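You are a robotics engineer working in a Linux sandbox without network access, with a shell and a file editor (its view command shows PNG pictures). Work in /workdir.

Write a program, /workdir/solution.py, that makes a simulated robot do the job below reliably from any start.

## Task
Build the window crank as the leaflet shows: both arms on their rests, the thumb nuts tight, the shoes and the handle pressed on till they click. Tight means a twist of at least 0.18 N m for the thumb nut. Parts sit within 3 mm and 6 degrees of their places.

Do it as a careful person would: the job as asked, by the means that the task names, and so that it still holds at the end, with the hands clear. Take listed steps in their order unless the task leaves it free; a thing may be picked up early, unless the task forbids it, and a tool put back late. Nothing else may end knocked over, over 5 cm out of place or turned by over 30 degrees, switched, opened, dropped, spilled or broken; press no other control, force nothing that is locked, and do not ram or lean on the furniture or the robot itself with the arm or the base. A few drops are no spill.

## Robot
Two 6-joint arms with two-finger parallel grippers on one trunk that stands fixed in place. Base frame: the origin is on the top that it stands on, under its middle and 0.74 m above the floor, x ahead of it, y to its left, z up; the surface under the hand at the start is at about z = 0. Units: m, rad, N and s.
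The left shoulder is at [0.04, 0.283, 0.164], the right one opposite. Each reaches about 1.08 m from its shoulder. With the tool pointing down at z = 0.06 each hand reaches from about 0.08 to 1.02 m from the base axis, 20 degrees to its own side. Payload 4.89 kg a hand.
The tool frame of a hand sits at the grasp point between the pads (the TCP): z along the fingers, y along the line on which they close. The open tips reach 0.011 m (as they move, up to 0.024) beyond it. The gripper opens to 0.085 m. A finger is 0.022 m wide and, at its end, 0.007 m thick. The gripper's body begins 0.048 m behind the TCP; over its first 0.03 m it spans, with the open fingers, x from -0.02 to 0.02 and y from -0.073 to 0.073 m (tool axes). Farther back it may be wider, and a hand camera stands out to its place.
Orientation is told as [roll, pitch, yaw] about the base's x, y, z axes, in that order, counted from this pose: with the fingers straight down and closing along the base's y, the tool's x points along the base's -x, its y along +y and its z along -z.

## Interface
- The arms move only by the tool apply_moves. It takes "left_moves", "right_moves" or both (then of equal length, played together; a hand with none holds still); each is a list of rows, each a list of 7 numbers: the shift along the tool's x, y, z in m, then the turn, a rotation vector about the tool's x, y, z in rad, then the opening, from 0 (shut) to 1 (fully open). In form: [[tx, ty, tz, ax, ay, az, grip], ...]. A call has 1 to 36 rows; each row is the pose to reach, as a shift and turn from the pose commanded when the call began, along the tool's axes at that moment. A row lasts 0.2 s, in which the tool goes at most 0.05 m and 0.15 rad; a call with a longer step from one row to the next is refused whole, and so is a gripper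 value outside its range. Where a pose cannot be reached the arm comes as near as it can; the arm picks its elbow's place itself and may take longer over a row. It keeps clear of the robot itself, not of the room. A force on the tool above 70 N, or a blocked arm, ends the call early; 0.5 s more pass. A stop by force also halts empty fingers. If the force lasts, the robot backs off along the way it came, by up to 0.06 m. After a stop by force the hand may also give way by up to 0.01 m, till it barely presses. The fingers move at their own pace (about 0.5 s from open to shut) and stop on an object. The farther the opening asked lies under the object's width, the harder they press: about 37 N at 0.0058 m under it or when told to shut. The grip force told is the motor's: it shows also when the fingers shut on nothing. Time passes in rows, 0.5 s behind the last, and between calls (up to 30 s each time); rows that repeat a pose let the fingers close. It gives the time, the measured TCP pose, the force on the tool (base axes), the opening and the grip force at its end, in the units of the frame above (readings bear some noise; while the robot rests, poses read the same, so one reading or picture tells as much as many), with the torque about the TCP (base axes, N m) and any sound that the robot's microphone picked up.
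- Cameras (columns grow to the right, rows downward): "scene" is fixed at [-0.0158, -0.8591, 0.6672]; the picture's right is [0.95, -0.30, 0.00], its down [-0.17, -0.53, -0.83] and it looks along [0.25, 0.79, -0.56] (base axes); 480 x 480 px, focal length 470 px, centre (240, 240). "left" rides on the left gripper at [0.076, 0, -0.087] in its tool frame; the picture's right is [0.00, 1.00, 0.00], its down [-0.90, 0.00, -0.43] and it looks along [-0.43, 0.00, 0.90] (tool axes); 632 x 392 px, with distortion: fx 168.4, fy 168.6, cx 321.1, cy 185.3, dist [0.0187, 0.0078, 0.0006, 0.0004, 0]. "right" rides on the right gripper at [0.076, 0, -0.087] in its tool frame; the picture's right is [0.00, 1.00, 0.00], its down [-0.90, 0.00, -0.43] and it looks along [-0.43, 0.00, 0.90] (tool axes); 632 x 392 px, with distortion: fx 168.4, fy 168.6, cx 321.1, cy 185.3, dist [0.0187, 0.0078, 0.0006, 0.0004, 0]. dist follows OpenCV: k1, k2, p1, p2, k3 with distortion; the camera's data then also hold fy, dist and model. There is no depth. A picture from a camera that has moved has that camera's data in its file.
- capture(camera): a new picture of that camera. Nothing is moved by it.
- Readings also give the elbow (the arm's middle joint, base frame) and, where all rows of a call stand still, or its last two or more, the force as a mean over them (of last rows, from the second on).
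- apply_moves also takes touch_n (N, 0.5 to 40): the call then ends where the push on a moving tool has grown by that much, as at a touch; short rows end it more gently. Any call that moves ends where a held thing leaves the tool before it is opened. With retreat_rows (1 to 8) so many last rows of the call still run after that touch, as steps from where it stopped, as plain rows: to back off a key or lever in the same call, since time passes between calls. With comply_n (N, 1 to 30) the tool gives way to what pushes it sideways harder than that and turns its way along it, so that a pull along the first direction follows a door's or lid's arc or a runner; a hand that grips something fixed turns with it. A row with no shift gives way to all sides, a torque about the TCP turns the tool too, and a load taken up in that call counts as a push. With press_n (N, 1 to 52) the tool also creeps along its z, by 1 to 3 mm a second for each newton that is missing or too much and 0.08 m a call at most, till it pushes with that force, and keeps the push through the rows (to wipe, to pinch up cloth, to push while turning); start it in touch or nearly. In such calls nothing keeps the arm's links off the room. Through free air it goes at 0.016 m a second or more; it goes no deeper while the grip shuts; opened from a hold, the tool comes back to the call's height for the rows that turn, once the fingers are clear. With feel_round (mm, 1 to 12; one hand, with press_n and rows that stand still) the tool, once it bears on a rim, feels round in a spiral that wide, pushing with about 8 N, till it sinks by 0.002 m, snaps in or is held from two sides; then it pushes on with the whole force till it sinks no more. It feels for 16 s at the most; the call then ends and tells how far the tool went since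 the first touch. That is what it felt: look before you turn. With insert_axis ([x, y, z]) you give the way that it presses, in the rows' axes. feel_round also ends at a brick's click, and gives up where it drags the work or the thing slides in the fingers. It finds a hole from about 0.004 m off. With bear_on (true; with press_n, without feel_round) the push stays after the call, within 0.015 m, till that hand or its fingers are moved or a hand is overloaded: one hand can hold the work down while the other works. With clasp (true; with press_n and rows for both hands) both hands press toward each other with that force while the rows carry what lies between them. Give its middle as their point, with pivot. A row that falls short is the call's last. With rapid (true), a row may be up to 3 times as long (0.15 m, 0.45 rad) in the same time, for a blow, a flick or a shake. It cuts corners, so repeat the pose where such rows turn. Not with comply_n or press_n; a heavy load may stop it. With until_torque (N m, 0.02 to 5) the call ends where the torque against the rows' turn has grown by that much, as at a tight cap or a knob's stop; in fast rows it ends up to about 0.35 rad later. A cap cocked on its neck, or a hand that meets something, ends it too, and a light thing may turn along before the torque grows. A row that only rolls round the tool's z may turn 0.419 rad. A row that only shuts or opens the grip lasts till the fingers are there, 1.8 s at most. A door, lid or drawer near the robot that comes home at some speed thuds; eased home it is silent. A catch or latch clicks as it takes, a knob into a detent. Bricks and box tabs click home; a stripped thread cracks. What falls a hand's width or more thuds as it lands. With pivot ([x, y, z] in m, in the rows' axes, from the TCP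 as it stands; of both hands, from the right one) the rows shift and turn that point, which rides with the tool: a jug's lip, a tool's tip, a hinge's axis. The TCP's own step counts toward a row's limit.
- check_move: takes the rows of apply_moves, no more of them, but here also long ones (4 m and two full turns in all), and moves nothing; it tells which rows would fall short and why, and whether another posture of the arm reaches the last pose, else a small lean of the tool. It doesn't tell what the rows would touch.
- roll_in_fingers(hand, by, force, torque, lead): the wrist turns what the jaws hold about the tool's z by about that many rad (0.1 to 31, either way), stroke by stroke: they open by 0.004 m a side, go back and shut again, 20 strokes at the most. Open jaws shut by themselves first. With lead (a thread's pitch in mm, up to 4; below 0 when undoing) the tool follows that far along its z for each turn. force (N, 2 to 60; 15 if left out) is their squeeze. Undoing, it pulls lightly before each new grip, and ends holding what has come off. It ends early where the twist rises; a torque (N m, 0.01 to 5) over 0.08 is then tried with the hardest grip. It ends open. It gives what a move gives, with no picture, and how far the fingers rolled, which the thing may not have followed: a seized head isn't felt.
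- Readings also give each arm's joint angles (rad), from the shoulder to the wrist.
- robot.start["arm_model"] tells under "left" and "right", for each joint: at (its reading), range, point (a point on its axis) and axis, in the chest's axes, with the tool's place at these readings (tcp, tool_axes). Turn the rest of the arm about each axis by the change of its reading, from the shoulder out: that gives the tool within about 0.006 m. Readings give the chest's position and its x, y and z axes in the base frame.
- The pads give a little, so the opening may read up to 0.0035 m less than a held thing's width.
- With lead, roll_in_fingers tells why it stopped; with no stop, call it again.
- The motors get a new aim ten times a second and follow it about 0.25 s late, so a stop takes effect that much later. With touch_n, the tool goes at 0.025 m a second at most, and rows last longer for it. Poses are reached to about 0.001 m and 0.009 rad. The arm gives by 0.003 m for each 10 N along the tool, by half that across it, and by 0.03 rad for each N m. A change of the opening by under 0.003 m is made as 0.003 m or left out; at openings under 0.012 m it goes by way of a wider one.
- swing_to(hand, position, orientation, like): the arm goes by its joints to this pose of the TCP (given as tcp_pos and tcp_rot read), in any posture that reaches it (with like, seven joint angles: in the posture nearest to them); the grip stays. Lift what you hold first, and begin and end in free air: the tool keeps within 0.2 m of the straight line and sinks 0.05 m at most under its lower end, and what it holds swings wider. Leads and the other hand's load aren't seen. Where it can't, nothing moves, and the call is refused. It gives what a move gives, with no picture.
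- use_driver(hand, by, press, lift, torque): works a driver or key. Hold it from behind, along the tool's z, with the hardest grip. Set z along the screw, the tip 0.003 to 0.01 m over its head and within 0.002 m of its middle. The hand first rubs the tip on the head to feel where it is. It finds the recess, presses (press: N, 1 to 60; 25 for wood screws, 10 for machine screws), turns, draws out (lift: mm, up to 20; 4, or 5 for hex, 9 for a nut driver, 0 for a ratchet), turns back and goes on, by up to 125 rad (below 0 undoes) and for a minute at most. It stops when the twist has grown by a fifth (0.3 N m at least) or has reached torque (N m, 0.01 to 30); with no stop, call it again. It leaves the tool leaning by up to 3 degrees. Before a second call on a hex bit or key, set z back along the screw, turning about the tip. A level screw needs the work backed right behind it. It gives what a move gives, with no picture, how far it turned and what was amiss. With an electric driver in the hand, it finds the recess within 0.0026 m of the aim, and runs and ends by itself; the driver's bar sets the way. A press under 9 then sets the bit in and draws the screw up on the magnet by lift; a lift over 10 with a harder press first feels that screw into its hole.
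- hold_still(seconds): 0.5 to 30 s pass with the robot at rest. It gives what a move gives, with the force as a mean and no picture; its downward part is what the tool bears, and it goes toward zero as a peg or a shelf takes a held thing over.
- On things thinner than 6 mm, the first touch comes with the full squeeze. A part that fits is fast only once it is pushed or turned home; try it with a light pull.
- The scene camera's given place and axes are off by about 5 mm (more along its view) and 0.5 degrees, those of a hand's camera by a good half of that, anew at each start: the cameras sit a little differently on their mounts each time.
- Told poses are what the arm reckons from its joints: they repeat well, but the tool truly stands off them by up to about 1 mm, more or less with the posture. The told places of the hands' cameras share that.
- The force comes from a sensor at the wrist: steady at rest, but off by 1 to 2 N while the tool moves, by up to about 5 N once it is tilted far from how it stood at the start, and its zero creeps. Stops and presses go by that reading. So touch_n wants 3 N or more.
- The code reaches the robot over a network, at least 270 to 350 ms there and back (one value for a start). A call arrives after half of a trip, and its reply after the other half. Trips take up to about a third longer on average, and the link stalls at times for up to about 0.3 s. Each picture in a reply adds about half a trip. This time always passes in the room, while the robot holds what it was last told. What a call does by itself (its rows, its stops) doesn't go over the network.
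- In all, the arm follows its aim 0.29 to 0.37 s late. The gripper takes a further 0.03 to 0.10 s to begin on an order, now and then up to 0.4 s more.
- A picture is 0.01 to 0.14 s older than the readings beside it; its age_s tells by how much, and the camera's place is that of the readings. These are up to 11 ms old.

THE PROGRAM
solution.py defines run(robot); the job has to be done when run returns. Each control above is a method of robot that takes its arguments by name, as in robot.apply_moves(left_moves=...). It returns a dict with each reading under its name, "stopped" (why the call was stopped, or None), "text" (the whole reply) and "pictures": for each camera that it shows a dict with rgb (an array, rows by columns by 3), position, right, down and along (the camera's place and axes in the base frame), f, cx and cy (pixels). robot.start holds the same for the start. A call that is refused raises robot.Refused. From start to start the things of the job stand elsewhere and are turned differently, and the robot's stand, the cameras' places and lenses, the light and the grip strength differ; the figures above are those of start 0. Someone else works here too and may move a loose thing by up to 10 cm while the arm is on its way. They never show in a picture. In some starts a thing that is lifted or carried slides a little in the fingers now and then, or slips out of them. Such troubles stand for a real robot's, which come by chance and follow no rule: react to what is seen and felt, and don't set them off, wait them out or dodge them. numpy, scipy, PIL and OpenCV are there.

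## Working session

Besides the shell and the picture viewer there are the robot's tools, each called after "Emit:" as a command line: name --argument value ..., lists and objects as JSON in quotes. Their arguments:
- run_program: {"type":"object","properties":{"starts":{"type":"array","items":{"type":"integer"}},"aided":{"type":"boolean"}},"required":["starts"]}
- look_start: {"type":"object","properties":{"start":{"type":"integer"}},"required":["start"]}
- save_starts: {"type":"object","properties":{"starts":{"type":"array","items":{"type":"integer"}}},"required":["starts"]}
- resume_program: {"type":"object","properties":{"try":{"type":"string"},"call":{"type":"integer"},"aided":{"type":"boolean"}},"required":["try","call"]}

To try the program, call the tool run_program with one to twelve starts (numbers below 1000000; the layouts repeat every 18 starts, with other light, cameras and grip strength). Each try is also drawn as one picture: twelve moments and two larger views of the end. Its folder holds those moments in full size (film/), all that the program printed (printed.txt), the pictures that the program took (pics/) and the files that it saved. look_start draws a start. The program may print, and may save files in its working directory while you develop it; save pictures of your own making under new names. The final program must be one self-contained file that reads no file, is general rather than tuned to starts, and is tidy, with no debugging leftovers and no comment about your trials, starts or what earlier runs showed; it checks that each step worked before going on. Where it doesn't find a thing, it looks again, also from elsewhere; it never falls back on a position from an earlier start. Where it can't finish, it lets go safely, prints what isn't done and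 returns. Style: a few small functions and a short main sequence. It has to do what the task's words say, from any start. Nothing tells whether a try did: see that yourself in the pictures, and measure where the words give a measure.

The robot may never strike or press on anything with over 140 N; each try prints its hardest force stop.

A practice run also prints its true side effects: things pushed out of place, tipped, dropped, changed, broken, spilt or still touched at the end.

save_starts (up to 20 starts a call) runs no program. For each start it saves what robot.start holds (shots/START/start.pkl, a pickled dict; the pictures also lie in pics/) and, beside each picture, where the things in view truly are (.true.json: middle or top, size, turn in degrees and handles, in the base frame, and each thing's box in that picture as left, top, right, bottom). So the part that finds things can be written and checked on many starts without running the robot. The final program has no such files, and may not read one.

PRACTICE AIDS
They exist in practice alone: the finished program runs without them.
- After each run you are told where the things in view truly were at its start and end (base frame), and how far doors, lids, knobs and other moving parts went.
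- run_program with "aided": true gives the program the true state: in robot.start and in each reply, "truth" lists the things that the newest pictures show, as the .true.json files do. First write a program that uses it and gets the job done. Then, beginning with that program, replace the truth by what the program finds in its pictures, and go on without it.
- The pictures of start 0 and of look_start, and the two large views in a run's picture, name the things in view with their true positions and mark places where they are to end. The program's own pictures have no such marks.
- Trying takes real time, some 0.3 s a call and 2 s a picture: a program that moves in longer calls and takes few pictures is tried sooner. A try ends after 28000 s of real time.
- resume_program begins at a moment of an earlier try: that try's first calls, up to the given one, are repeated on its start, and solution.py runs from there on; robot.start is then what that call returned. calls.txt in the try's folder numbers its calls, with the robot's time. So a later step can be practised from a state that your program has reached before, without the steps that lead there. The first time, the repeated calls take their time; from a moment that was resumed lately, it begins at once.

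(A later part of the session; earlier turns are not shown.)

```bash
cd /workdir && ls && wc -l src/*.py && cat mk && cat src/90_job.py
```

```text
__pycache__
dev
mk
old
pics
py
runs
shots
solution.py
src
start0
tab.py
tr
tx
ty
    87 src/10_geometry.py
   114 src/20_shape.py
   118 src/30_parts.py
   178 src/40_view.py
   123 src/45_find.py
   126 src/47_stray.py
    90 src/50_arm.py
   162 src/60_hand.py
   218 src/70_cell.py
   256 src/75_scout.py
   309 src/80_handling.py
   361 src/90_job.py
  2142 total
#!/bin/bash
# mk [resume-checkpoint] [stop] [experiment-file]
cd /workdir; cat src/*.py dev/trace.py > solution.py; echo "RESUME=${1:+'$1'}${1:-None}" | sed "s/'\(.*\)'.*/'\1'/" >> solution.py; echo "STOP=${2:-99}" >> solution.py; [ -n "$3" ] && cat $3 >> solution.py; python3 -m py_compile solution.py; tail -n 2 solution.py | cut -c1-100
# ---------------------------------------------------------------- building

STUDS = (-31.5 * MM, 31.5 * MM)
PIN = shift(0.125, 0, 0.0113)  # a shoe's seat on its arm
# How a part may stand off its seat: the handle hangs at some angle, a nut stands higher, a shoe swings with its arm.
PLAYS = {"handle": [turn(a * DEG * Y) for a in range(-40, 41, 8)],
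         "nut": [shift(0, 0, z * MM) for z in (-2, 0, 4, 8)],
         "shoe": [shift(0, y * MM, 2 * MM) for y in (0, -2, 2, -4, 4)]}


def arm_seat(x):
    """An arm's tip lies on its rest, with a little more room to the lip."""
    return shift(x, 0, 0.0777) @ turn((0.33 if x > 0 else 179.67) * DEG * Z)


def check_base(cell, view):
    """Follows the base if it has been nudged. Returns whether the view shows it at its place."""
    start = cell.base.pose @ view.hand.skew
    T, sureness = refit(cell, cell.base, view, (1.5, 1.5, 0.3, 0.03, 0.03, 0.3), start)
    if sureness > 0.2:
        cell.move_base(nudged(start, difference(T, start) * [1, 1, 0, 0, 0, 1]) @ inv(view.hand.skew))
    return sureness > 0.2


def check_seat(cell, part, view, leeway):
    """Notes how a built-in part really sits."""
    base = cell.base.pose @ view.hand.skew
    part.seat = inv(base) @ refit(cell, part, view, leeway, base @ part.seat, axes=base[:3, :3])[0]
    cell.move_base(cell.base.pose)


def way_in(cell, kind):
    """The direction in which a part goes on."""
    return cell.base.pose[:3, 1] if kind == "handle" else -Z


def tool_for(cell, hand, seat, back=0.0):
    """The tool pose that holds the load so far short of its seat."""
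    return shift(-back * way_in(cell, hand.load.kind)) @ cell.base.pose @ hand.skew @ seat @ inv(hand.hold)


def short_of(cell, hand, seat):
    """How far the load still is from its seat."""
    return (tool_for(cell, hand, seat) - hand.pose)[:3, 3] @ way_in(cell, hand.load.kind)


def bring(cell, kind, seats, hover, drop=0.0):
    """Fetches a part, holds it so far short of one of its seats, and looks at it and the base from there."""
    for hand in cell.hands:
        hand.heard = ""
    approach = (drop - hover) * way_in(cell, kind)
    hand, _, goal = fetch(cell, kind, [Goal(0, cell.base.pose @ shift(drop * Z) @ seat, approach) for seat in seats])
    seat = shift(-drop * Z) @ inv(cell.base.pose) @ goal
    if kind != "handle":
        cell.placing = hand.load, seat
    cell.travel(hand, tool_for(cell, hand, seat, hover), [tool_for(cell, hand, seat, drop)])
    view = cell.look(hand)
    if not check_base(cell, view):
        raise Trouble("the base is no longer where it was")
    check_hold(cell, hand, view)
    return hand, seat, view


def enter(cell, hand, seat, entry, depth=0.008, early=0.006):
    """Starts the load on its stud, pin or shaft, and feels for the hole if it meets something early.
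    Returns how far the load is from its seat then."""
    hand.settle(tool_for(cell, hand, seat, entry + 0.005))
    touched = hand.glide(tool_for(cell, hand, seat, entry - depth), 1 * MM, touch_n=5)
    if touched and short_of(cell, hand, seat) > entry - early:
        hand.press(8, way_in(cell, hand.load.kind), feel_round=4)
    return short_of(cell, hand, seat)


def leave(cell, hand, seat):
    """Lets the load go on its seat, and makes sure that it is there."""
    part = hand.load
    hand.let_go()
    part.seat, part.clicked, cell.placing = seat, cell.heard_click(), (part, seat)
    cell.move_base(cell.base.pose)
    back_out(hand, 0.045)
    confirm(cell, part, hand)


def has_colour(part, T, views):
    """Whether the views show the part's material where it would be at this pose."""
    solid = part.shape.solids[0]
    points = carry(T @ solid.place, solid.half * list(itertools.product((-0.55, 0, 0.55), repeat=3)))
    found = np.concatenate([sample(view.materials[solid.material], view.project(points)[None])[0, view.sees(points)]
                            for view in views])
    return found.sum() > 0.2 * len(found)


def sits(cell, part, views):
    """Whether the views show a built-in part on its seat."""
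    base, views = cell.base.pose @ views[0].hand.skew, [view.among(cell.besides(part)) for view in views]
    seats = [base @ part.seat @ play for play in PLAYS.get(part.kind, [np.eye(4)])]
    leeway = (1.5, 1.5, 2, 1, 4 if part.kind == "handle" else 1, 1.5)
    poses = [fit(part.shape, seat, views, leeway, axes=base[:3, :3]) for seat in seats]
    T = max(poses, key=lambda T: evidence(part.shape, T, views))
    seat = min(seats, key=lambda seat: steps_needed([seat, T], 0.01))
    off, found = difference(T, seat), support(part.shape, T, views)
    there = found.sum() > 0.34 * max(len(found), 10) and (part.kind not in ROUND or has_colour(part, T, views))
    upright = part.kind == "handle" or np.linalg.norm(off[3:]) < 4 * DEG
    if not (there and upright and np.linalg.norm(off[:3] / [3, 3, 4]) < (1 + part.clicked) * MM):
        return False
    part.seat = inv(base) @ seat
    return True


def confirm(cell, part, hand=None):
    """Raises Trouble unless the part is seen on its seat, from where the hand is or else from other sides."""
    views = []
    for _ in range(3):
        hands = [view.hand for view in views[:1]]
        views.append(cell.look(hand) if hand and not views else cell.look_at(part.middle, 0.15, hands, views))
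        if check_base(cell, views[-1]) and sits(cell, part, views[-2:]):
            return cell.move_base(cell.base.pose)
    part.seat, part.fallen = None, True
    raise Trouble(f"the {part.kind} is not on its seat")


def review(cell, part, seat):
    """Notes whether the part that was being built in when something went wrong is on its seat or not."""
    if part.clicked and part.seat is not None:
        return
    cell.things = cell.besides(part)
    if len(cell.all(part.kind)) < STOCK[part.kind]:
        cell.things.append(part)
        if np.linalg.norm((carry(cell.base.pose @ seat, middle_of(part.kind)) - part.middle)[:2]) < 0.04:
            part.pose, part.seat = cell.base.pose @ seat, seat
            try:
                confirm(cell, part)
            except Trouble:
                part.seat = None


def built(cell, kind, x=0.0):
    """The part of the kind that is built in, on this side of the base if there are two."""
    return next((part for part in cell.all(kind) if part.seat is not None and part.seat[0, 3] * x >= 0), None)


def hand_over(cell, point, gap, spins=SPINS, leans=(0,)):
    """Brings the nearest hand, with its fingers down and this far apart, above the pose in which their tips are at the
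    point. Returns it and that pose."""
    yaw = rotvec(cell.base.pose)[2]
    for lean in leans:
        tips = [upright(point, yaw + spin * DEG) @ turn(lean * DEG * Y) for spin in spins]
        options = [(hand, tip @ shift(0, 0, -tip_reach(gap))) for hand in cell.hands for tip in tips]
        for hand, T in sorted(options, key=lambda option: steps_needed([option[0].pose, option[1]], 0.015)):
            if cell.reaches(hand, [T], MM, gaps=[gap]):
                hand.set_gap(gap)
                cell.travel(hand, shift(0.02 * Z) @ T, [T])
                return hand, shift((cell.base.pose @ hand.skew - cell.base.pose)[:3, 3]) @ T
    raise NoWay(f"no hand can reach {np.round(point, 3)}")


def spun(seat):
    return [seat @ turn(spin * DEG * Z) for spin in SPINS]


def set_in(cell, kind, seats, entry, drop=0.0):
    if built(cell, kind, seats[0][0, 3]):
        return
    hand, seat, _ = bring(cell, kind, seats, max(entry + 0.012, 0.05), drop)
    enter(cell, hand, seat, entry)
    hand.glide(shift((drop - 0.003 - short_of(cell, hand, seat)) * Z) @ hand.aim, 2 * MM, touch_n=8)
    if short_of(cell, hand, seat) > drop + 0.0035:
        check_hold(cell, hand, cell.look(hand))
    if short_of(cell, hand, seat) > drop + 0.0035:
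        raise Trouble(f"the {kind} does not go down to its seat")
    leave(cell, hand, seat)


def screw_nut(cell, x):
    if built(cell, "nut", x):
        return
    hand, seat, _ = bring(cell, "nut", spun(shift(x, 0, 0.1115)), 0.021)
    if not 0.003 < enter(cell, hand, seat, 0.0126, 0.011, 0.002) < 0.0115:
        raise Trouble("the nut does not sit on its stud's end")
    hand.screw()
    leave(cell, hand, seat)


def tighten(cell, x):
    """Takes the nut anew and makes sure that it is tight now that both are on."""
    screw_nut(cell, x)
    nut = built(cell, "nut", x)
    cell.placing = nut, nut.seat
    hand, T = hand_over(cell, nut.middle - 0.004 * Z, 0.038)
    hand.settle(shift(0.012 * Z) @ T)
    tight = not hand.glide(T, 3 * MM, touch_n=5) and hand.screw()
    hand.set_gap(0.038)
    back_out(hand)
    if not tight:
        raise Trouble("the nut does not come tight")


def push_home(cell, hand, way, what):
    """Pushes harder and harder until there is a click."""
    start = hand.aim
    for depth in np.arange(1, 15, 1.5):
        if cell.heard_click() or -hand.force @ way > 35:
            break
        hand.follow([shift(depth * MM * way) @ start] * 3)
    hand.glide(hand.pose)
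    if not cell.heard_click():
        raise Trouble(f"the {what} did not click")


def slide_on(cell, hand, seat, entry):
    if enter(cell, hand, seat, entry, entry - 0.002) > entry / 2:
        raise Trouble(f"the {hand.load.kind} does not go on")


def pin_of(cell, x, view):
    """The seat of the shoe on this side, as the view shows its arm."""
    arm = built(cell, "arm", x)
    check_seat(cell, arm, view, (0.4, 0.4, 0.3, 0.05, 0.05, 1.5))
    return arm.seat @ PIN


def set_shoe(cell, x):
    hand, seat, view = bring(cell, "shoe", spun(built(cell, "arm", x).seat @ PIN), 0.025)
    pin = pin_of(cell, x, view)
    seat[:3, 3] = pin[:3, 3]
    slide_on(cell, hand, seat, 0.011)
    leave(cell, hand, pin)


def straighten(cell, x, least):
    """Brings an arm's pin between least and 1.5 mm off the base's middle line, by shutting the fingers on its shoe."""
    shoe, place = built(cell, "shoe", x), arm_seat(x) @ PIN
    aim = None
    for _ in range(4):
        view = cell.look_at(shoe.middle, 0.15)
        if check_base(cell, view):
            shoe.seat = pin_of(cell, x, view) @ shift(0, 0, 2 * MM)
            cell.move_base(cell.base.pose)
            if least < shoe.seat[1, 3] < 1.5 * MM:
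                return
            aim = place if aim is None else shift(0, np.clip((place - shoe.seat)[1, 3], -1.5 * MM, 1.5 * MM), 0) @ aim
            tips = carry(cell.base.pose @ aim, 1.7 * MM * Z)
            hand, T = hand_over(cell, tips, 0.04, (0, 180, -20, 20, 160, 200), (0, -15, 15, -25, 25))
            hand.settle(shift(0.012 * Z) @ T)
            if not hand.glide(T, 3 * MM, touch_n=5):
                hand.set_gap(0.013)
            hand.set_gap(0.04)
            back_out(hand)
    raise Trouble("the arm does not lie straight on its rest")


def fit_shoe(cell, x):
    """Sets a shoe on its pin and presses it down with the shut fingers' tips, well clear of the rest's lip."""
    if not built(cell, "shoe", x):
        set_shoe(cell, x)
    shoe = built(cell, "shoe", x)
    cell.placing = shoe, arm_seat(x) @ PIN
    if not cell.heard_click():
        straighten(cell, x, 0.0)
    if not cell.heard_click():
        hand, T = hand_over(cell, shoe.middle + 0.008 * Z, 0.0)
        hand.glide(shift(0.003 * Z) @ T)
        hand.glide(shift(-0.006 * Z) @ T, 2 * MM, touch_n=5)
        push_home(cell, hand, -Z, "shoe")
        back_out(hand)
    shoe.clicked = True
    straighten(cell, x, -1.5 * MM)


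def fit_handle(cell):
    if built(cell, "handle"):
        return
    worm, hanging = cell.all("worm")[0], frame([0, -0.052, 0.08], X, -Z)
    seats = [hanging @ turn(roll * DEG * Y) for roll in (-90, 90, -75, 75, -60, 60)]
    hand, seat, view = bring(cell, "handle", seats, 0.024)
    check_seat(cell, worm, view, (0.7, 1, 0.3, 0.3, 0.1, 1))
    axis = worm.seat @ shift(0, 0, -0.08)
    slide_on(cell, hand, axis @ seat, 0.014)
    push_home(cell, hand, way_in(cell, "handle"), "handle")
    leave(cell, hand, hanging)


def set_worm(cell):
    set_in(cell, "worm", [shift(0, 0, 0.08)], 0.016)


def set_bushing(cell, x):
    set_in(cell, "bushing", spun(shift(x, 0, 0.0715)), 0.0472, drop=0.018)


def set_arm(cell, x):
    set_in(cell, "arm", [arm_seat(x)], 0.035)


def set_cover(cell):
    set_in(cell, "cover", [shift(0, 0, 0.082) @ turn(a * Z) for a in (0, np.pi)], 0.0307)


# ---------------------------------------------------------------- the job

def at_both_ends(name, step):
    return [(f"{which} {name}", functools.partial(step, x=x)) for which, x in zip(("first", "second"), STUDS)]


STEPS = [("looking over the bench", get_to_know),
         ("worm", set_worm),
         *at_both_ends("bushing", set_bushing),
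         *at_both_ends("arm", set_arm),
         ("cover", set_cover),
         *at_both_ends("thumb nut on", screw_nut),
         *at_both_ends("thumb nut tight", tighten),
         *at_both_ends("shoe", fit_shoe),
         ("handle", fit_handle)]


def free_hands(cell):
    """Backs both hands away from the work, and lays down what they still hold."""
    for hand in cell.hands:
        if hand.load:
            put_back(cell, hand)
        elif hand.pose[2, 3] < 0.15:
            hand.let_go()
            back_out(hand, 0.04)


def attempt(cell, step, tries=10):
    """Tries a step until it works, with the arms nearer to the robot itself each time. Returns whether it did."""
    cell.barred, cell.placing = [], None
    for tried in range(tries):
        cell.berth = BERTHS[:tried + 1][-1]
        try:
            if tried:
                free_hands(cell)
            if tried and step is not get_to_know:
                find_base_again(cell)
            if cell.placing:
                review(cell, *cell.placing)
            step(cell)
            return True
        except (Trouble, ValueError, cv2.error) as trouble:  # the last two: a picture that allows no fit
            print(f"Trouble: {trouble}")
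    return False


def withdraw(cell):
    """Leaves the work, with both hands empty and clear of it."""
    cell.barred = []
    with contextlib.suppress(Trouble):
        free_hands(cell)
    for hand in cell.hands:
        with contextlib.suppress(Trouble):
            cell.park(hand)


def run(robot):
    cell = Cell(robot)
    for done, (_, step) in enumerate(STEPS):
        if not attempt(cell, step):
            print("Not done:", ", ".join(name for name, _ in STEPS[done:]))
            break
    withdraw(cell)
```

```bash
cd /workdir && ./mk && cat dev/trace.py
```

```text
RESUME=None
STOP=99

# ================= dev tracing (not part of the final program)
import pickle,time,traceback,os,glob
np.set_printoptions(suppress=True,linewidth=170,precision=1)
INJECT=None;ARMED=[False,0];RND=np.random.default_rng(int(time.time()));CALLS=[0];TRUTH=[None];LOG=[];VERB=int(os.environ.get('VERB',1))
OUT=open('trace.txt','w');_print=print
def print(*a,**k):
    _print(*a,**k,file=OUT,flush=True)
    if a and str(a[0]).startswith(('Trouble','cpu','Not','Done')): _print(*a,**k)
class Rec:
    def __init__(s,r): s.r=r;s.start=r.start;s.Refused=r.Refused
    def __getattr__(s,n):
        def f(**k):
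            mv=[a for a in k if a.endswith('_moves')]
            if INJECT and n=='apply_moves' and ARMED[0] and len(k)==1 and len(k[mv[0]])>5:
                ARMED[0]=False;rows=k[mv[0]];j=int(RND.integers(0,min(len(rows)-1,INJECT[1])))
                rows=rows[:j]+[r[:6]+[min(1,ARMED[1]/FULL+.15)] for r in rows[j:j+4]]
                s.r.apply_moves(**{mv[0]:rows});d=s.r.apply_moves(**{mv[0]:[[0]*7]*3});CALLS[0]+=2;print(f"  #{CALLS[0]} INJECTED drop at row {j}")
                return dict(d,stopped='the held thing left the tool')
            d=getattr(s.r,n)(**k);CALLS[0]+=1
            if n=='capture': TRUTH[0]=d.get('truth')
            side=k.get('hand') or k.get('camera') or ('left' if 'left_moves' in k else 'right')
            opts={a:b for a,b in k.items() if not a.endswith('_moves') and a not in('insert_axis','hand','by','force','torque','lead')}
            if n=='check_move':
                pass
            elif n!='capture' and (d['stopped'] or n[:4]=='roll' or (opts and list(opts)!=['touch_n']) or d.get('heard') or 'short' in d['text'] or 'near as' in d['text'] ):
                extra=[l.split('; the commanded')[0].replace('the force on the tool changed by as much as was asked','touch') for l in d['text'].split('\n') if not l.startswith(('left_','right_','clock','chest','truth','stops so far')) and 'joints allow' not in l]
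                print(f"  #{CALLS[0]} check",d['text'][:400]) if n=='check_move' else print(f"  #{CALLS[0]} {n[:5]} {side[0]} {opts} p{np.array(d[side+'_tcp_pos'])*1e3} f{np.array(d[side+'_force'])} o{d[side+'_opening']*1e3:.1f}",' | '.join(extra)[:420])
            return d
        return f
def pose_text(T): return f"{T[:3,3]*1e3} tilt{angle_between(T[:3,2],Z)/DEG:.0f}"
def wrap(name,after):
    f=globals()[name]
    def g(*a,**k):
        t=time.process_time();r=f(*a,**k);after(r,time.process_time()-t,*a,**k);return r
    globals()[name]=g
def off(kind,T,R=np.eye(3)):
    tr=TRUTH[0]
    if not tr: return ''
    while isinstance(tr,dict): tr=tr.get('things') or list(tr.values())[0]
    sk=SHAPES[kind].skin;m=carry(T,(sk.min(0)+sk.max(0))/2);c=[t for t in tr if kind in t['name'] and 'board' not in t['name']]
    if not c: return ''
    t=min(c,key=lambda t:np.linalg.norm(t['centre']-m));return f" ERR{(m-t['centre'])@R*1e3} t{t.get('tilt')}/{angle_between(T[:3,2],Z)/DEG:.0f}"
_ch=check_hold
def check_hold(cell,hand,view):
    tip=hand.pose@shift(0,0,.02);T0=hand.load.pose;t=time.process_time();_ch(cell,hand,view);T=hand.load.pose;d=difference(inv(tip)@T@inv(T0)@tip,np.eye(4));sh=hand.load.shape
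    print(f"  #{CALLS[0]} HOLD {hand.load.kind} x{hand.hold[0,3]*1e3:.0f} d{d[:3]*1e3} r{d[3:]/DEG} ev{evidence(sh,T0,[view]):.0f}>{evidence(sh,T,[view]):.0f}{off(hand.load.kind,T,tip[:3,:3])} {time.process_time()-t:.0f}s");LOG[-1]['fits'].append((hand.load.kind,T));LOG[-1]['still']=T0
def _refit(r,t,cell,thing,view,leeway,start=None,**k):
    d=difference(r[0],thing.pose if start is None else start)
    if 'axes' in k: d=np.r_[d[:3]@k['axes'],d[3:]@k['axes']]
    print(f"  #{CALLS[0]} refit {thing.kind}{' held' if 'axes' in k else ''} d{d[:3]*1e3} r{d[3:]/DEG} s{r[1]:.2f}{off(thing.kind,r[0],k.get('axes',np.eye(3)))}");LOG[-1]['fits'].append((thing.kind,r[0]))
wrap('refit',_refit)
def _inspect(r,t,cell,part):
    print(f" #{CALLS[0]} inspect {part.kind} {r} {pose_text(part.pose)} {t:.0f}s{off(part.kind,part.pose)}")
    for e in LOG[-2:]: e['fits'].append((part.kind,part.pose))
wrap('inspect',_inspect)
def _hunt(r,t,cell,part):
    print(f" #{CALLS[0]} HUNT {part.kind} {r} b{carry(inv(cell.base.pose),part.middle)*1e3} {t:.0f}s{off(part.kind,part.pose)}")
    LOG[-1]['fits'].append((part.kind,part.pose))
wrap('hunt',_hunt)
def _sp(r,t,kind,views,known,centre,radius,og,dice): LOG[-1].setdefault('stray',[]).append(dict(kind=kind,n=len(views),known=[(k.kind,[n for n,s in SHAPES.items() if s is k.shape][0],k.pose) for k in known],centre=centre,radius=radius,r=r))
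wrap('stray_pose',_sp)
wrap('shove',lambda r,t,cell,part:print(f"  #{CALLS[0]} shoved {t:.0f}s to b{carry(inv(cell.base.pose),part.middle)*1e3}"))
wrap('plan',lambda r,t,cell,part,g,goals:print(f"  plan {part.kind} {t:.0f}s",r and f"{r.hand.side} cost{r.grip.cost:.1f} lean{angle_between((part.pose@r.grip.tool)[:3,2],-Z)/DEG:.0f}/{angle_between((r.goal@r.grip.tool)[:3,2],-Z)/DEG:.0f} goal{pose_text(r.goal)}"))
wrap('pick',lambda r,t,cell,part,hand,grip:print(f"  #{CALLS[0]} picked o{hand.opening*1e3:.1f}"))
wrap('enter',lambda r,t,*a,**k:print(f"   entered {r*1e3:.1f}"))
wrap('sits',lambda r,t,cell,part,views:print(f"   sits {part.kind} {r}"))
wrap('pin_of',lambda r,t,*a:print(f"   pin {r[:3,3]*1e3}"))
wrap('stray_pose',lambda r,t,kind,*a:print(f"   hunt {kind} {r[0]:.2f}"))
def _arm(r,t,cell,part,hand,grip):
    ARMED[:]=bool(INJECT) and RND.random()<INJECT[0]*.4**DROPS.get(STEP[0],0),hand.opening
    if ARMED[0]: DROPS[STEP[0]]=DROPS.get(STEP[0],0)+1
DROPS={};STEP=[0];wrap('pick',_arm)
wrap('calibrate',lambda r,t,cell,hand:print(f" cal {hand.side} skew{difference(hand.skew,np.eye(4))[:3]*1e3} base{cell.base.pose[:3,3]*1e3} yaw{rotvec(cell.base.pose)[2]/DEG:.1f}"))
wrap('notice',lambda r,t,cell,*a,**k:print(f" #{CALLS[0]} notice {t:.0f}s",*[f"{p.kind[:3]}{(p.middle[:2]*1e3).round().astype(int)}" for p in cell.things if p.kind in STOCK and p.seat is None]))
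_obj=Hand.objection
def objection(hand,poses):
    T=_obj(hand,poses)
    if T is not None:
        k=[i for i,P in enumerate(poses) if P is T][0];q=hand.arm.solve(T);o=''
        if q is not None:
            other=CELL[0].other(hand);_,root,fore,front=hand.arm.chain(q);f=np.pad(carry(T,finger_points(hand.opening)),((0,0),(0,1)));ob=np.concatenate(other.arm.chain(other.angles)[1:])
            o=f"own {ball_gap(root,front)*1e3:.0f}/{ball_gap(root,f)*1e3:.0f} other {ball_gap(ob,np.r_[front,fore,root[9:]])*1e3:.0f}/{ball_gap(ob,f)*1e3:.0f} mast {ball_gap(MAST,np.r_[front,fore])*1e3:.0f} pan{other.angles[0]:.2f}"
        print(f"  #{CALLS[0]} objection {hand.side[0]} {k+1}/{len(poses)} {T[:3,3]*1e3} berth{CELL[0].berth*1e3:.0f}",o)
    return T
Hand.objection=objection;CELL=[None]
_look=Cell.look
def look(self,hand):
    v=_look(self,hand);pic=dict(v.picture);pic['rgb']=None
    LOG.append(dict(call=CALLS[0],pic=pic,side=hand.side,opening=hand.opening,mount=hand.mount,hue=hand.table_hue,balls=v.balls.astype(np.float32),pose=hand.pose,things=[(t.kind,t.pose) for t in self.things],fits=[],truth=TRUTH[0]))
    return v
Cell.look=look
def checkpoint(cell,k):
    pickle.dump(dict(k=k,calls=CALLS[0],things=[(t.kind,[n for n,s in SHAPES.items() if s is t.shape][0],t.pose,t.seat) for t in cell.things],gaps=cell.clutter_gaps.astype(np.float16),
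        hands=[dict(mount=h.mount,table_hue=h.table_hue,skew=h.skew,gap=h.gap,aim=h.aim,arm=vars(h.arm)) for h in cell.hands]),open(f'ck{k}.pkl','wb'))
    print(f"== step {k} at call {CALLS[0]}")
def restore(robot,path):
    c=pickle.load(open(path,'rb'));CALLS[0]=c['calls']
    if 'arm_model' not in robot.start:
        s=pickle.load(open('/workdir/shots/0/start.pkl','rb'));robot.start=dict(robot.start,arm_model=s['arm_model'])
    cell=Cell(robot);cell.things=[]
    for kind,sh,pose,seat in c['things']:
        t=Thing(kind,pose);t.shape=SHAPES[sh];t.seat=seat;cell.things.append(t)
    cell.base=cell.all('base')[0];cell.wall=cell.all('leaflet')[0].pose[0,3]+.16;cell.clutter_top,cell.clutter_gaps=.145,c['gaps'].astype(float)
    for h,d in zip(cell.hands,c['hands']): vars(h.arm).update(d.pop('arm'));vars(h).update(d)
    for h in cell.hands:
        if distance(h.aim,h.pose)>.004: h.aim,h.gap=h.pose,h.opening
    return cell,c['k']
def judge(cell):
    tr=[]
    withdraw(cell)
    for f in (-Z+.6*cell.base.pose[:3,1],):
        cell.look_at(cell.base.middle+.04*Z,.24,facing=f);t=TRUTH[0]
        while isinstance(t,dict): t=t.get('things') or list(t.values())[0]
        tr+=t or []
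    b=[t for t in tr if 'base' in t['name']]
    if not b: return
    B=shift(*b[0]['centre'][:2],0)@turn(b[0]['yaw']*DEG*Z);want=dict(worm=(0,-15,80),arm=(88.5,0,85),cover=(0,0,92),nut=(31.5,0,109),shoe=(156.7,0,89),handle=(0,-75,53));out=[]
    for t in tr:
        for k,w in want.items():
            if k in t['name'] and 'board' not in t['name']:
                p=carry(inv(B),t['centre'])*1e3;p[0]=abs(p[0]);e=np.linalg.norm(p-w);out.append(f"{k[:3]}{e:.0f}"+(f"/t{t['tilt']}" if k not in('worm','handle') and t['tilt']>2 else ''))
    _print('judge',*out)
def run(robot):
    robot=Rec(robot)
    try:
        if RESUME: cell,k0=restore(robot,RESUME)
        else: cell=Cell(robot);k0=0
        CELL[0]=cell
        for k,(name,step) in enumerate(STEPS):
            STEP[0]=k
            if k>=k0 and k<STOP:
                if k: checkpoint(cell,k)
                print(name)
                if not attempt(cell,step): raise Trouble('gave up')
        checkpoint(cell,min(STOP,len(STEPS)))
        if 'experiment' in globals(): experiment(cell)
        elif TRUTH[0]: judge(cell)
    except Exception as e: print(traceback.format_exc()[-1500:]);_print('FAILED',STEP[0],repr(e),traceback.format_exc()[-500:]*(not isinstance(e,Trouble)))
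    finally:
        for e in LOG: e['hue']=[h.table_hue for h in cell.hands if h.side==e['side']][0]
        pickle.dump(LOG,open('log.pkl','wb'));print('cpu',round(time.process_time()),'calls',CALLS[0]);OUT.close()
```

Emit:
run_program --starts '[169,170,171,172]' --aided true

```text
start 169: the program ran to its end; ended at 1561 s after 604 calls; force stops 0; side effects: none; picture: runs/052_start169/film.png
truly, at the start (base frame, m): crank operator base middle [0.351, -0.076, 0.056], turned -85.0 degrees; bushing middle [0.267, 0.157, 0.015], turned -8.0 degrees; gear arm middle [0.373, 0.27, 0.028], turned 180.0 degrees; bushing middle [0.182, 0.329, 0.006], turned -93.0 degrees; gear arm middle [0.373, 0.18, 0.028], turned 180.0 degrees; worm shaft middle [0.405, -0.335, 0.025], turned -90.0 degrees; gear cover middle [0.305, -0.385, 0.018], turned -90.0 degrees; slide shoe middle [0.222, 0.23, 0.016], turned 46.0 degrees; thumb nut middle [0.491, -0.347, 0.009], turned -131.0 degrees; slide shoe middle [0.16, 0.195, 0.007], turned 146.0 degrees; thumb nut middle [0.206, -0.274, 0.013], turned 9.0 degrees; crank handle middle [0.219, -0.386, 0.019], turned -20.0 degrees; leaflet middle [0.588, -0.062, 0.133], turned -90.0 degrees; worm parts board middle [0.33, -0.385, 0.013], turned -90.0 degrees; gear parts board middle [0.33, 0.225, 0.011], turned -90.0 degrees
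truly, at the end (base frame, m): crank operator base middle [0.351, -0.077, 0.056], turned -86.0 degrees; gear arm middle [0.358, -0.164, 0.085], turned -86.0 degrees; gear arm middle [0.345, 0.011, 0.085], turned 94.0 degrees; worm shaft middle [0.336, -0.078, 0.08], turned -86.0 degrees; gear cover middle [0.351, -0.076, 0.092], turned -85.0 degrees; slide shoe middle [0.34, 0.08, 0.089], turned -9.0 degrees; thumb nut middle [0.353, -0.108, 0.109], turned -121.0 degrees; slide shoe middle [0.363, -0.232, 0.089], turned 71.0 degrees; thumb nut middle [0.348, -0.045, 0.109], turned -127.0 degrees; crank handle middle [0.277, -0.085, 0.053], turned -86.0 degrees; leaflet middle [0.588, -0.062, 0.133], turned -90.0 degrees; gear parts board middle [0.33, 0.225, 0.011], turned -90.0 degrees; worm parts board middle [0.33, -0.385, 0.013], turned -90.0 degrees
judge arm2 arm0 wor0 cov1 sho1 nut0 sho2 nut1 han3
cpu 138 calls 604

start 170: the program ran to its end; ended at 1910 s after 729 calls; force stops 0; side effects: none; picture: runs/052_start170/film.png
truly, at the start (base frame, m): crank operator base middle [0.329, 0.023, 0.056], turned -90.0 degrees; gear arm middle [0.373, 0.37, 0.028], turned 180.0 degrees; bushing middle [0.187, 0.327, 0.015], turned 133.0 degrees; gear arm middle [0.373, 0.28, 0.028], turned 180.0 degrees; worm shaft middle [0.403, -0.267, 0.025], turned -97.0 degrees; gear cover middle [0.322, -0.384, 0.018], turned -1.0 degrees; slide shoe middle [0.274, 0.425, 0.007], turned 43.0 degrees; thumb nut middle [0.409, -0.32, 0.018], turned -20.0 degrees; slide shoe middle [0.164, 0.272, 0.009], turned 76.0 degrees; thumb nut middle [0.397, -0.188, 0.009], turned -173.0 degrees; crank handle middle [0.212, -0.293, 0.019], turned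 -28.0 degrees; leaflet middle [0.59, 0.02, 0.133], turned -90.0 degrees; gear parts board middle [0.33, 0.325, 0.011], turned -90.0 degrees
truly, at the end (base frame, m): crank operator base middle [0.329, 0.023, 0.056], turned -90.0 degrees; gear arm middle [0.328, -0.064, 0.085], turned -90.0 degrees; gear arm middle [0.329, 0.111, 0.085], turned 89.0 degrees; worm shaft middle [0.314, 0.024, 0.08], turned 83.0 degrees; gear cover middle [0.329, 0.023, 0.092], turned 89.0 degrees; slide shoe middle [0.328, -0.133, 0.089], turned -32.0 degrees; thumb nut middle [0.328, -0.008, 0.109], turned -27.0 degrees; slide shoe middle [0.33, 0.179, 0.089], turned -176.0 degrees; thumb nut middle [0.329, 0.055, 0.109], turned -166.0 degrees; crank handle middle [0.254, 0.023, 0.053], turned -90.0 degrees; leaflet middle [0.59, 0.02, 0.133], turned -90.0 degrees; gear parts board middle [0.33, 0.325, 0.011], turned -90.0 degrees; worm parts board middle [0.322, -0.307, 0.013], turned -97.0 degrees
Trouble: the bushing slipped out of the fingers
Trouble: the cover slipped out of the fingers
Trouble: the fingers did not close on the nut
judge arm2 arm0 wor1 cov0 sho1 nut1 sho1 nut0 han0
cpu 197 calls 729

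start 171: the program ran to its end; ended at 1644 s after 608 calls; force stops 0; side effects: none; picture: runs/052_start171/film.png
truly, at the start (base frame, m): crank operator base middle [0.259, 0.044, 0.056], turned 137.0 degrees; bushing middle [0.18, 0.411, 0.015], turned 149.0 degrees; gear arm middle [0.315, 0.419, 0.028], turned -173.0 degrees; bushing middle [0.202, 0.349, 0.015], turned 96.0 degrees; gear arm middle [0.326, 0.33, 0.028], turned -173.0 degrees; worm shaft middle [0.355, -0.235, 0.025], turned -90.0 degrees; gear cover middle [0.255, -0.285, 0.018], turned -90.0 degrees; slide shoe middle [0.203, 0.277, 0.016], turned 157.0 degrees; thumb nut middle [0.191, -0.351, 0.018], turned 71.0 degrees; slide shoe middle [0.155, 0.311, 0.016], turned 132.0 degrees; thumb nut middle [0.217, -0.186, 0.012], turned -11.0 degrees; crank handle middle [0.169, -0.286, 0.019], turned -20.0 degrees; leaflet middle [0.542, 0.028, 0.133], turned -89.0 degrees; gear parts board middle [0.277, 0.369, 0.011], turned -83.0 degrees; faucet body middle [0.35, 0.69, 0.071], turned -90.0 degrees
truly, at the end (base frame, m): crank operator base middle [0.256, 0.043, 0.056], turned 137.0 degrees; gear arm middle [0.192, 0.103, 0.085], turned 137.0 degrees; gear arm middle [0.32, -0.018, 0.085], turned -44.0 degrees; worm shaft middle [0.266, 0.053, 0.08], turned -98.0 degrees; gear cover middle [0.255, 0.042, 0.092], turned -43.0 degrees; slide shoe middle [0.369, -0.065, 0.089], turned 144.0 degrees; thumb nut middle [0.233, 0.064, 0.109], turned 129.0 degrees; slide shoe middle [0.142, 0.15, 0.089], turned 47.0 degrees; thumb nut middle [0.278, 0.021, 0.109], turned -2.0 degrees; crank handle middle [0.307, 0.097, 0.053], turned 137.0 degrees; leaflet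 middle [0.542, 0.028, 0.133], turned -89.0 degrees; gear parts board middle [0.277, 0.369, 0.011], turned -83.0 degrees; worm parts board middle [0.28, -0.285, 0.013], turned -90.0 degrees
judge arm1 arm1 wor1 cov1 sho2 nut0 sho1 nut1 han1
cpu 175 calls 608

start 172: the program ran to its end; ended at 1569 s after 617 calls; force stops 0; side effects: none; picture: runs/052_start172/film.png
truly, at the start (base frame, m): crank operator base middle [0.371, -0.082, 0.056], turned -91.0 degrees; bushing middle [0.19, 0.123, 0.011], turned -180.0 degrees; gear arm middle [0.371, 0.266, 0.028], turned -180.0 degrees; bushing middle [0.167, 0.312, 0.011], turned -112.0 degrees; gear arm middle [0.371, 0.176, 0.028], turned -180.0 degrees; worm shaft middle [0.405, -0.335, 0.025], turned -90.0 degrees; gear cover middle [0.305, -0.385, 0.018], turned -90.0 degrees; slide shoe middle [0.271, 0.329, 0.007], turned 134.0 degrees; thumb nut middle [0.237, -0.491, 0.009], turned 44.0 degrees; slide shoe middle [0.259, 0.229, 0.016], turned -151.0 degrees; thumb nut middle [0.376, -0.491, 0.009], turned -116.0 degrees; crank handle middle [0.219, -0.386, 0.019], turned -20.0 degrees; leaflet middle [0.594, -0.088, 0.133], turned -91.0 degrees; gear parts board middle [0.328, 0.22, 0.011], turned -90.0 degrees; worm parts board middle [0.33, -0.385, 0.013], turned -90.0 degrees
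truly, at the end (base frame, m): crank operator base middle [0.371, -0.082, 0.056], turned -91.0 degrees; gear arm middle [0.369, -0.17, 0.085], turned -92.0 degrees; gear arm middle [0.373, 0.006, 0.085], turned 88.0 degrees; worm shaft middle [0.356, -0.081, 0.08], turned -91.0 degrees; gear cover middle [0.371, -0.082, 0.092], turned -92.0 degrees; slide shoe middle [0.367, -0.238, 0.089], turned 73.0 degrees; thumb nut middle [0.37, -0.113, 0.109], turned 71.0 degrees; slide shoe middle [0.375, 0.074, 0.089], turned -168.0 degrees; thumb nut middle [0.372, -0.05, 0.109], turned -22.0 degrees; crank handle middle [0.296, -0.082, 0.053], turned -91.0 degrees; leaflet middle [0.594, -0.088, 0.133], turned -91.0 degrees; gear parts board middle [0.328, 0.22, 0.011], turned -90.0 degrees; worm parts board middle [0.33, -0.385, 0.013], turned -90.0 degrees
Trouble: the nut is no longer where it was
judge arm1 arm1 wor1 cov0 sho1 nut1 sho1 nut1 han1
cpu 143 calls 617
```

```bash
cd /workdir && cat /tmp/inj.py && ./mk "" 99 /tmp/inj.py
```

```text
INJECT=(0.25,12)
STOP=99
INJECT=(0.25,12)
```

Emit:
run_program --starts '[173,174,175,176,177]' --aided true

```text
start 173: the program ran to its end; ended at 154 s after 20 calls; force stops 0; side effects: none; picture: runs/053_start173/film.png
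truly, at the start (base frame, m): crank operator base middle [0.386, -0.065, 0.056], turned -87.0 degrees; bushing middle [0.247, 0.181, 0.015], turned 57.0 degrees; gear arm middle [0.373, 0.27, 0.028], turned 180.0 degrees; bushing middle [0.263, 0.333, 0.006], turned -40.0 degrees; gear arm middle [0.373, 0.18, 0.028], turned 180.0 degrees; worm shaft middle [0.402, -0.346, 0.025], turned -91.0 degrees; gear cover middle [0.324, -0.441, 0.018], turned -118.0 degrees; slide shoe middle [0.188, 0.174, 0.016], turned 110.0 degrees; thumb nut middle [0.22, -0.315, 0.018], turned -89.0 degrees; slide shoe middle [0.171, 0.272, 0.007], turned 140.0 degrees; thumb nut middle [0.33, -0.295, 0.012], turned -36.0 degrees; crank handle middle [0.215, -0.392, 0.019], turned -21.0 degrees; leaflet middle [0.59, -0.08, 0.133], turned -90.0 degrees; gear parts board middle [0.33, 0.225, 0.011], turned -90.0 degrees; worm parts board middle [0.326, -0.394, 0.013], turned -91.0 degrees; faucet body middle [0.4, 0.59, 0.071], turned -90.0 degrees
truly, at the end (base frame, m): crank operator base middle [0.386, -0.065, 0.056], turned -87.0 degrees; bushing middle [0.247, 0.181, 0.015], turned 57.0 degrees; gear arm middle [0.373, 0.27, 0.028], turned 180.0 degrees; bushing middle [0.263, 0.333, 0.006], turned -40.0 degrees; gear arm middle [0.373, 0.18, 0.028], turned 180.0 degrees; worm shaft middle [0.402, -0.346, 0.025], turned -91.0 degrees; gear cover middle [0.324, -0.441, 0.018], turned -118.0 degrees; slide shoe middle [0.188, 0.174, 0.016], turned 110.0 degrees; thumb nut middle [0.22, -0.315, 0.018], turned -89.0 degrees; slide shoe middle [0.171, 0.272, 0.007], turned 140.0 degrees; thumb nut middle [0.33, -0.295, 0.012], turned -36.0 degrees; crank handle middle [0.215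, -0.392, 0.019], turned -21.0 degrees; leaflet middle [0.59, -0.08, 0.133], turned -90.0 degrees
Trouble: the left hand cannot look over the bench
Trouble: the left hand cannot look over the bench
Trouble: the left hand cannot look over the bench
Trouble: the left hand cannot look over the bench
Trouble: the left hand cannot look over the bench
Trouble: the left hand cannot look over the bench
Trouble: the left hand cannot look over the bench
Trouble: the left hand cannot look over the bench
Trouble: the left hand cannot look over the bench
Trouble: the left hand cannot look over the bench
FAILED 0 Trouble('gave up') 
cpu 141 calls 20

start 174: the program ran to its end; ended at 154 s after 20 calls; force stops 0; side effects: none; picture: runs/053_start174/film.png
truly, at the start (base frame, m): crank operator base middle [0.417, 0.03, 0.056], turned -89.0 degrees; bushing middle [0.291, 0.39, 0.015], turned -110.0 degrees; gear arm middle [0.423, 0.421, 0.028], turned -170.0 degrees; bushing middle [0.17, 0.3, 0.006], turned 70.0 degrees; gear arm middle [0.439, 0.332, 0.028], turned -170.0 degrees; worm shaft middle [0.405, -0.235, 0.025], turned -90.0 degrees; gear cover middle [0.312, -0.321, 0.018], turned 93.0 degrees; slide shoe middle [0.304, 0.222, 0.007], turned 30.0 degrees; thumb nut middle [0.441, -0.175, 0.013], turned 90.0 degrees; slide shoe middle [0.263, 0.342, 0.016], turned -65.0 degrees; thumb nut middle [0.486, -0.392, 0.009], turned -152.0 degrees; leaflet middle [0.593, 0.019, 0.133], turned -89.0 degrees; gear parts board middle [0.388, 0.369, 0.011], turned -80.0 degrees; faucet body middle [0.4, 0.69, 0.071], turned -90.0 degrees; worm parts board middle [0.33, -0.285, 0.013], turned -90.0 degrees
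truly, at the end (base frame, m): crank operator base middle [0.417, 0.03, 0.056], turned -89.0 degrees; bushing middle [0.291, 0.39, 0.015], turned -110.0 degrees; gear arm middle [0.423, 0.421, 0.028], turned -170.0 degrees; bushing middle [0.17, 0.3, 0.006], turned 70.0 degrees; gear arm middle [0.439, 0.332, 0.028], turned -170.0 degrees; worm shaft middle [0.405, -0.235, 0.025], turned -90.0 degrees; gear cover middle [0.312, -0.321, 0.018], turned 93.0 degrees; slide shoe middle [0.304, 0.222, 0.007], turned 30.0 degrees; thumb nut middle [0.441, -0.175, 0.013], turned 90.0 degrees; slide shoe middle [0.263, 0.342, 0.016], turned -65.0 degrees; thumb nut middle [0.486, -0.392, 0.009], turned -152.0 degrees; leaflet middle [0.593, 0.019, 0.133], turned -89.0 degrees; gear parts board middle [0.388, 0.369, 0.011], turned -80.0 degrees
Trouble: the left hand cannot look over the bench
Trouble: the left hand cannot look over the bench
Trouble: the left hand cannot look over the bench
Trouble: the left hand cannot look over the bench
Trouble: the left hand cannot look over the bench
Trouble: the left hand cannot look over the bench
Trouble: the left hand cannot look over the bench
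Trouble: the left hand cannot look over the bench
Trouble: the left hand cannot look over the bench
Trouble: the left hand cannot look over the bench
FAILED 0 Trouble('gave up') 
cpu 142 calls 20

start 175: the program ran to its end; ended at 631 s after 262 calls; force stops 0; side effects: none; picture: runs/053_start175/film.png
truly, at the start (base frame, m): crank operator base middle [0.297, -0.338, 0.056], turned -93.0 degrees; bushing middle [0.442, -0.062, 0.006], turned 48.0 degrees; gear arm middle [0.323, 0.02, 0.028], turned -180.0 degrees; bushing middle [0.383, -0.128, 0.006], turned -69.0 degrees; gear arm middle [0.323, -0.07, 0.028], turned -180.0 degrees; worm shaft middle [0.343, -0.597, 0.025], turned -94.0 degrees; gear cover middle [0.126, -0.737, 0.009], turned -15.0 degrees; slide shoe middle [0.121, -0.107, 0.007], turned -20.0 degrees; thumb nut middle [0.371, -0.739, 0.018], turned 6.0 degrees; slide shoe middle [0.134, 0.078, 0.009], turned 15.0 degrees; thumb nut middle [0.395, -0.641, 0.018], turned -144.0 degrees; crank handle middle [0.154, -0.636, 0.019], turned -25.0 degrees; leaflet middle [0.541, -0.338, 0.133], turned -89.0 degrees; worm parts board middle [0.265, -0.642, 0.013], turned -94.0 degrees; gear parts board middle [0.28, -0.025, 0.011], turned -90.0 degrees
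truly, at the end (base frame, m): crank operator base middle [0.297, -0.338, 0.056], turned -93.0 degrees; bushing middle [0.442, -0.062, 0.006], turned 48.0 degrees; gear arm middle [0.323, 0.02, 0.028], turned -180.0 degrees; bushing middle [0.383, -0.128, 0.006], turned -69.0 degrees; gear arm middle [0.323, -0.07, 0.028], turned -180.0 degrees; worm shaft middle [0.341, -0.535, 0.012], turned -35.0 degrees; slide shoe middle [0.121, -0.107, 0.007], turned -20.0 degrees; slide shoe middle [0.134, 0.078, 0.009], turned 15.0 degrees; thumb nut middle [0.395, -0.641, 0.018], turned -144.0 degrees; crank handle middle [0.154, -0.636, 0.019], turned -25.0 degrees; worm parts board middle [0.265, -0.642, 0.013], turned -94.0 degrees; leaflet middle [0.541, -0.338, 0.133], turned -89.0 degrees
Trouble: the worm slipped out of the fingers
Trouble: the worm lies where no hand can take it
Trouble: the worm lies where no hand can take it
Trouble: the worm lies where no hand can take it
Trouble: the worm lies where no hand can take it
Trouble: the worm lies where no hand can take it
Trouble: the worm lies where no hand can take it
Trouble: the worm lies where no hand can take it
Trouble: the worm lies where no hand can take it
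Trouble: the worm lies where no hand can take it
FAILED 1 Trouble('gave up') 
cpu 204 calls 262

start 176: the program ran to its end; ended at 2002 s after 784 calls; force stops 0; side effects: none; picture: runs/053_start176/film.png
truly, at the start (base frame, m): crank operator base middle [0.396, 0.03, 0.056], turned -81.0 degrees; bushing middle [0.337, 0.432, 0.006], turned 129.0 degrees; gear arm middle [0.373, 0.37, 0.028], turned 180.0 degrees; bushing middle [0.176, 0.389, 0.011], turned 0.0 degrees; gear arm middle [0.373, 0.28, 0.028], turned 180.0 degrees; worm shaft middle [0.405, -0.235, 0.025], turned -90.0 degrees; gear cover middle [0.419, -0.381, 0.015], turned 86.0 degrees; slide shoe middle [0.27, 0.424, 0.007], turned 157.0 degrees; thumb nut middle [0.328, -0.371, 0.018], turned 114.0 degrees; slide shoe middle [0.218, 0.217, 0.009], turned -163.0 degrees; leaflet middle [0.59, 0.017, 0.133], turned -89.0 degrees; faucet body middle [0.4, 0.69, 0.071], turned -90.0 degrees; gear parts board middle [0.33, 0.325, 0.011], turned -90.0 degrees
truly, at the end (base frame, m): crank operator base middle [0.396, 0.03, 0.056], turned -81.0 degrees; gear arm middle [0.41, -0.057, 0.085], turned -80.0 degrees; gear arm middle [0.382, 0.117, 0.085], turned 99.0 degrees; worm shaft middle [0.381, 0.028, 0.08], turned -62.0 degrees; gear cover middle [0.396, 0.03, 0.092], turned -81.0 degrees; slide shoe middle [0.422, -0.125, 0.089], turned 108.0 degrees; thumb nut middle [0.391, 0.061, 0.109], turned 131.0 degrees; slide shoe middle [0.371, 0.184, 0.089], turned 120.0 degrees; thumb nut middle [0.401, -0.001, 0.109], turned -51.0 degrees; crank handle middle [0.322, 0.018, 0.053], turned -81.0 degrees; leaflet middle [0.59, 0.017, 0.133], turned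 -89.0 degrees; gear parts board middle [0.33, 0.325, 0.011], turned -90.0 degrees; worm parts board middle [0.33, -0.286, 0.013], turned -90.0 degrees
Trouble: the bushing slipped out of the fingers
Trouble: the nut slipped out of the fingers
Trouble: the shoe slipped out of the fingers
judge arm0 arm0 wor0 cov0 sho2 nut0 sho1 nut0 han0
cpu 239 calls 784

start 177: the program ran to its end; ended at 7921 s after 3035 calls; force stops 0; side effects: none; picture: runs/053_start177/film.png
truly, at the start (base frame, m): crank operator base middle [0.322, -0.071, 0.056], turned -75.0 degrees; bushing middle [0.216, 0.332, 0.006], turned 49.0 degrees; gear arm middle [0.323, 0.27, 0.028], turned -180.0 degrees; bushing middle [0.121, 0.247, 0.006], turned -44.0 degrees; gear arm middle [0.323, 0.18, 0.028], turned -180.0 degrees; worm shaft middle [0.355, -0.335, 0.025], turned -90.0 degrees; gear cover middle [0.257, -0.331, 0.018], turned -96.0 degrees; slide shoe middle [0.219, 0.18, 0.016], turned 32.0 degrees; thumb nut middle [0.44, -0.365, 0.009], turned 37.0 degrees; slide shoe middle [0.125, 0.174, 0.011], turned 79.0 degrees; thumb nut middle [0.257, -0.417, 0.018], turned -180.0 degrees; crank handle middle [0.169, -0.386, 0.019], turned -19.0 degrees; leaflet middle [0.54, -0.08, 0.133], turned -90.0 degrees; worm parts board middle [0.28, -0.385, 0.013], turned -90.0 degrees; gear parts board middle [0.28, 0.225, 0.011], turned -90.0 degrees
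truly, at the end (base frame, m): crank operator base middle [0.321, -0.072, 0.056], turned -75.0 degrees; gear arm middle [0.344, -0.156, 0.085], turned -75.0 degrees; gear arm middle [0.3, 0.013, 0.085], turned 104.0 degrees; worm shaft middle [0.308, -0.075, 0.08], turned -76.0 degrees; gear cover middle [0.322, -0.072, 0.092], turned -75.0 degrees; slide shoe middle [0.283, 0.08, 0.089], turned 162.0 degrees; thumb nut middle [0.313, -0.041, 0.109], turned 58.0 degrees; slide shoe middle [0.362, -0.222, 0.089], turned -89.0 degrees; thumb nut middle [0.329, -0.102, 0.109], turned 171.0 degrees; crank handle middle [0.16, -0.071, 0.01], turned 81.0 degrees; gear parts board middle [0.28, 0.225, 0.011], turned -90.0 degrees; worm parts board middle [0.28, -0.385, 0.013], turned -90.0 degrees; leaflet middle [0.543, -0.079, 0.133], turned -89.0 degrees
Trouble: the worm slipped out of the fingers
Trouble: the worm could not be stood up
Trouble: the bushing slipped out of the fingers
Trouble: the arm slipped out of the fingers
Trouble: the nut slipped out of the fingers
Trouble: the nut slipped out of the fingers
Trouble: the shoe slipped out of the fingers
Trouble: the shoe slipped out of the fingers
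Trouble: the handle slipped out of the fingers
Trouble: the handle slipped out of the fingers
Trouble: the handle slipped out of the fingers
Trouble: the handle could not be stood up
Trouble: the handle could not be stood up
Trouble: the handle could not be stood up
Trouble: the handle could not be stood up
Trouble: the handle could not be stood up
Trouble: the handle could not be stood up
Trouble: the handle could not be stood up
FAILED 13 Trouble('gave up') 
cpu 2262 calls 3035
```

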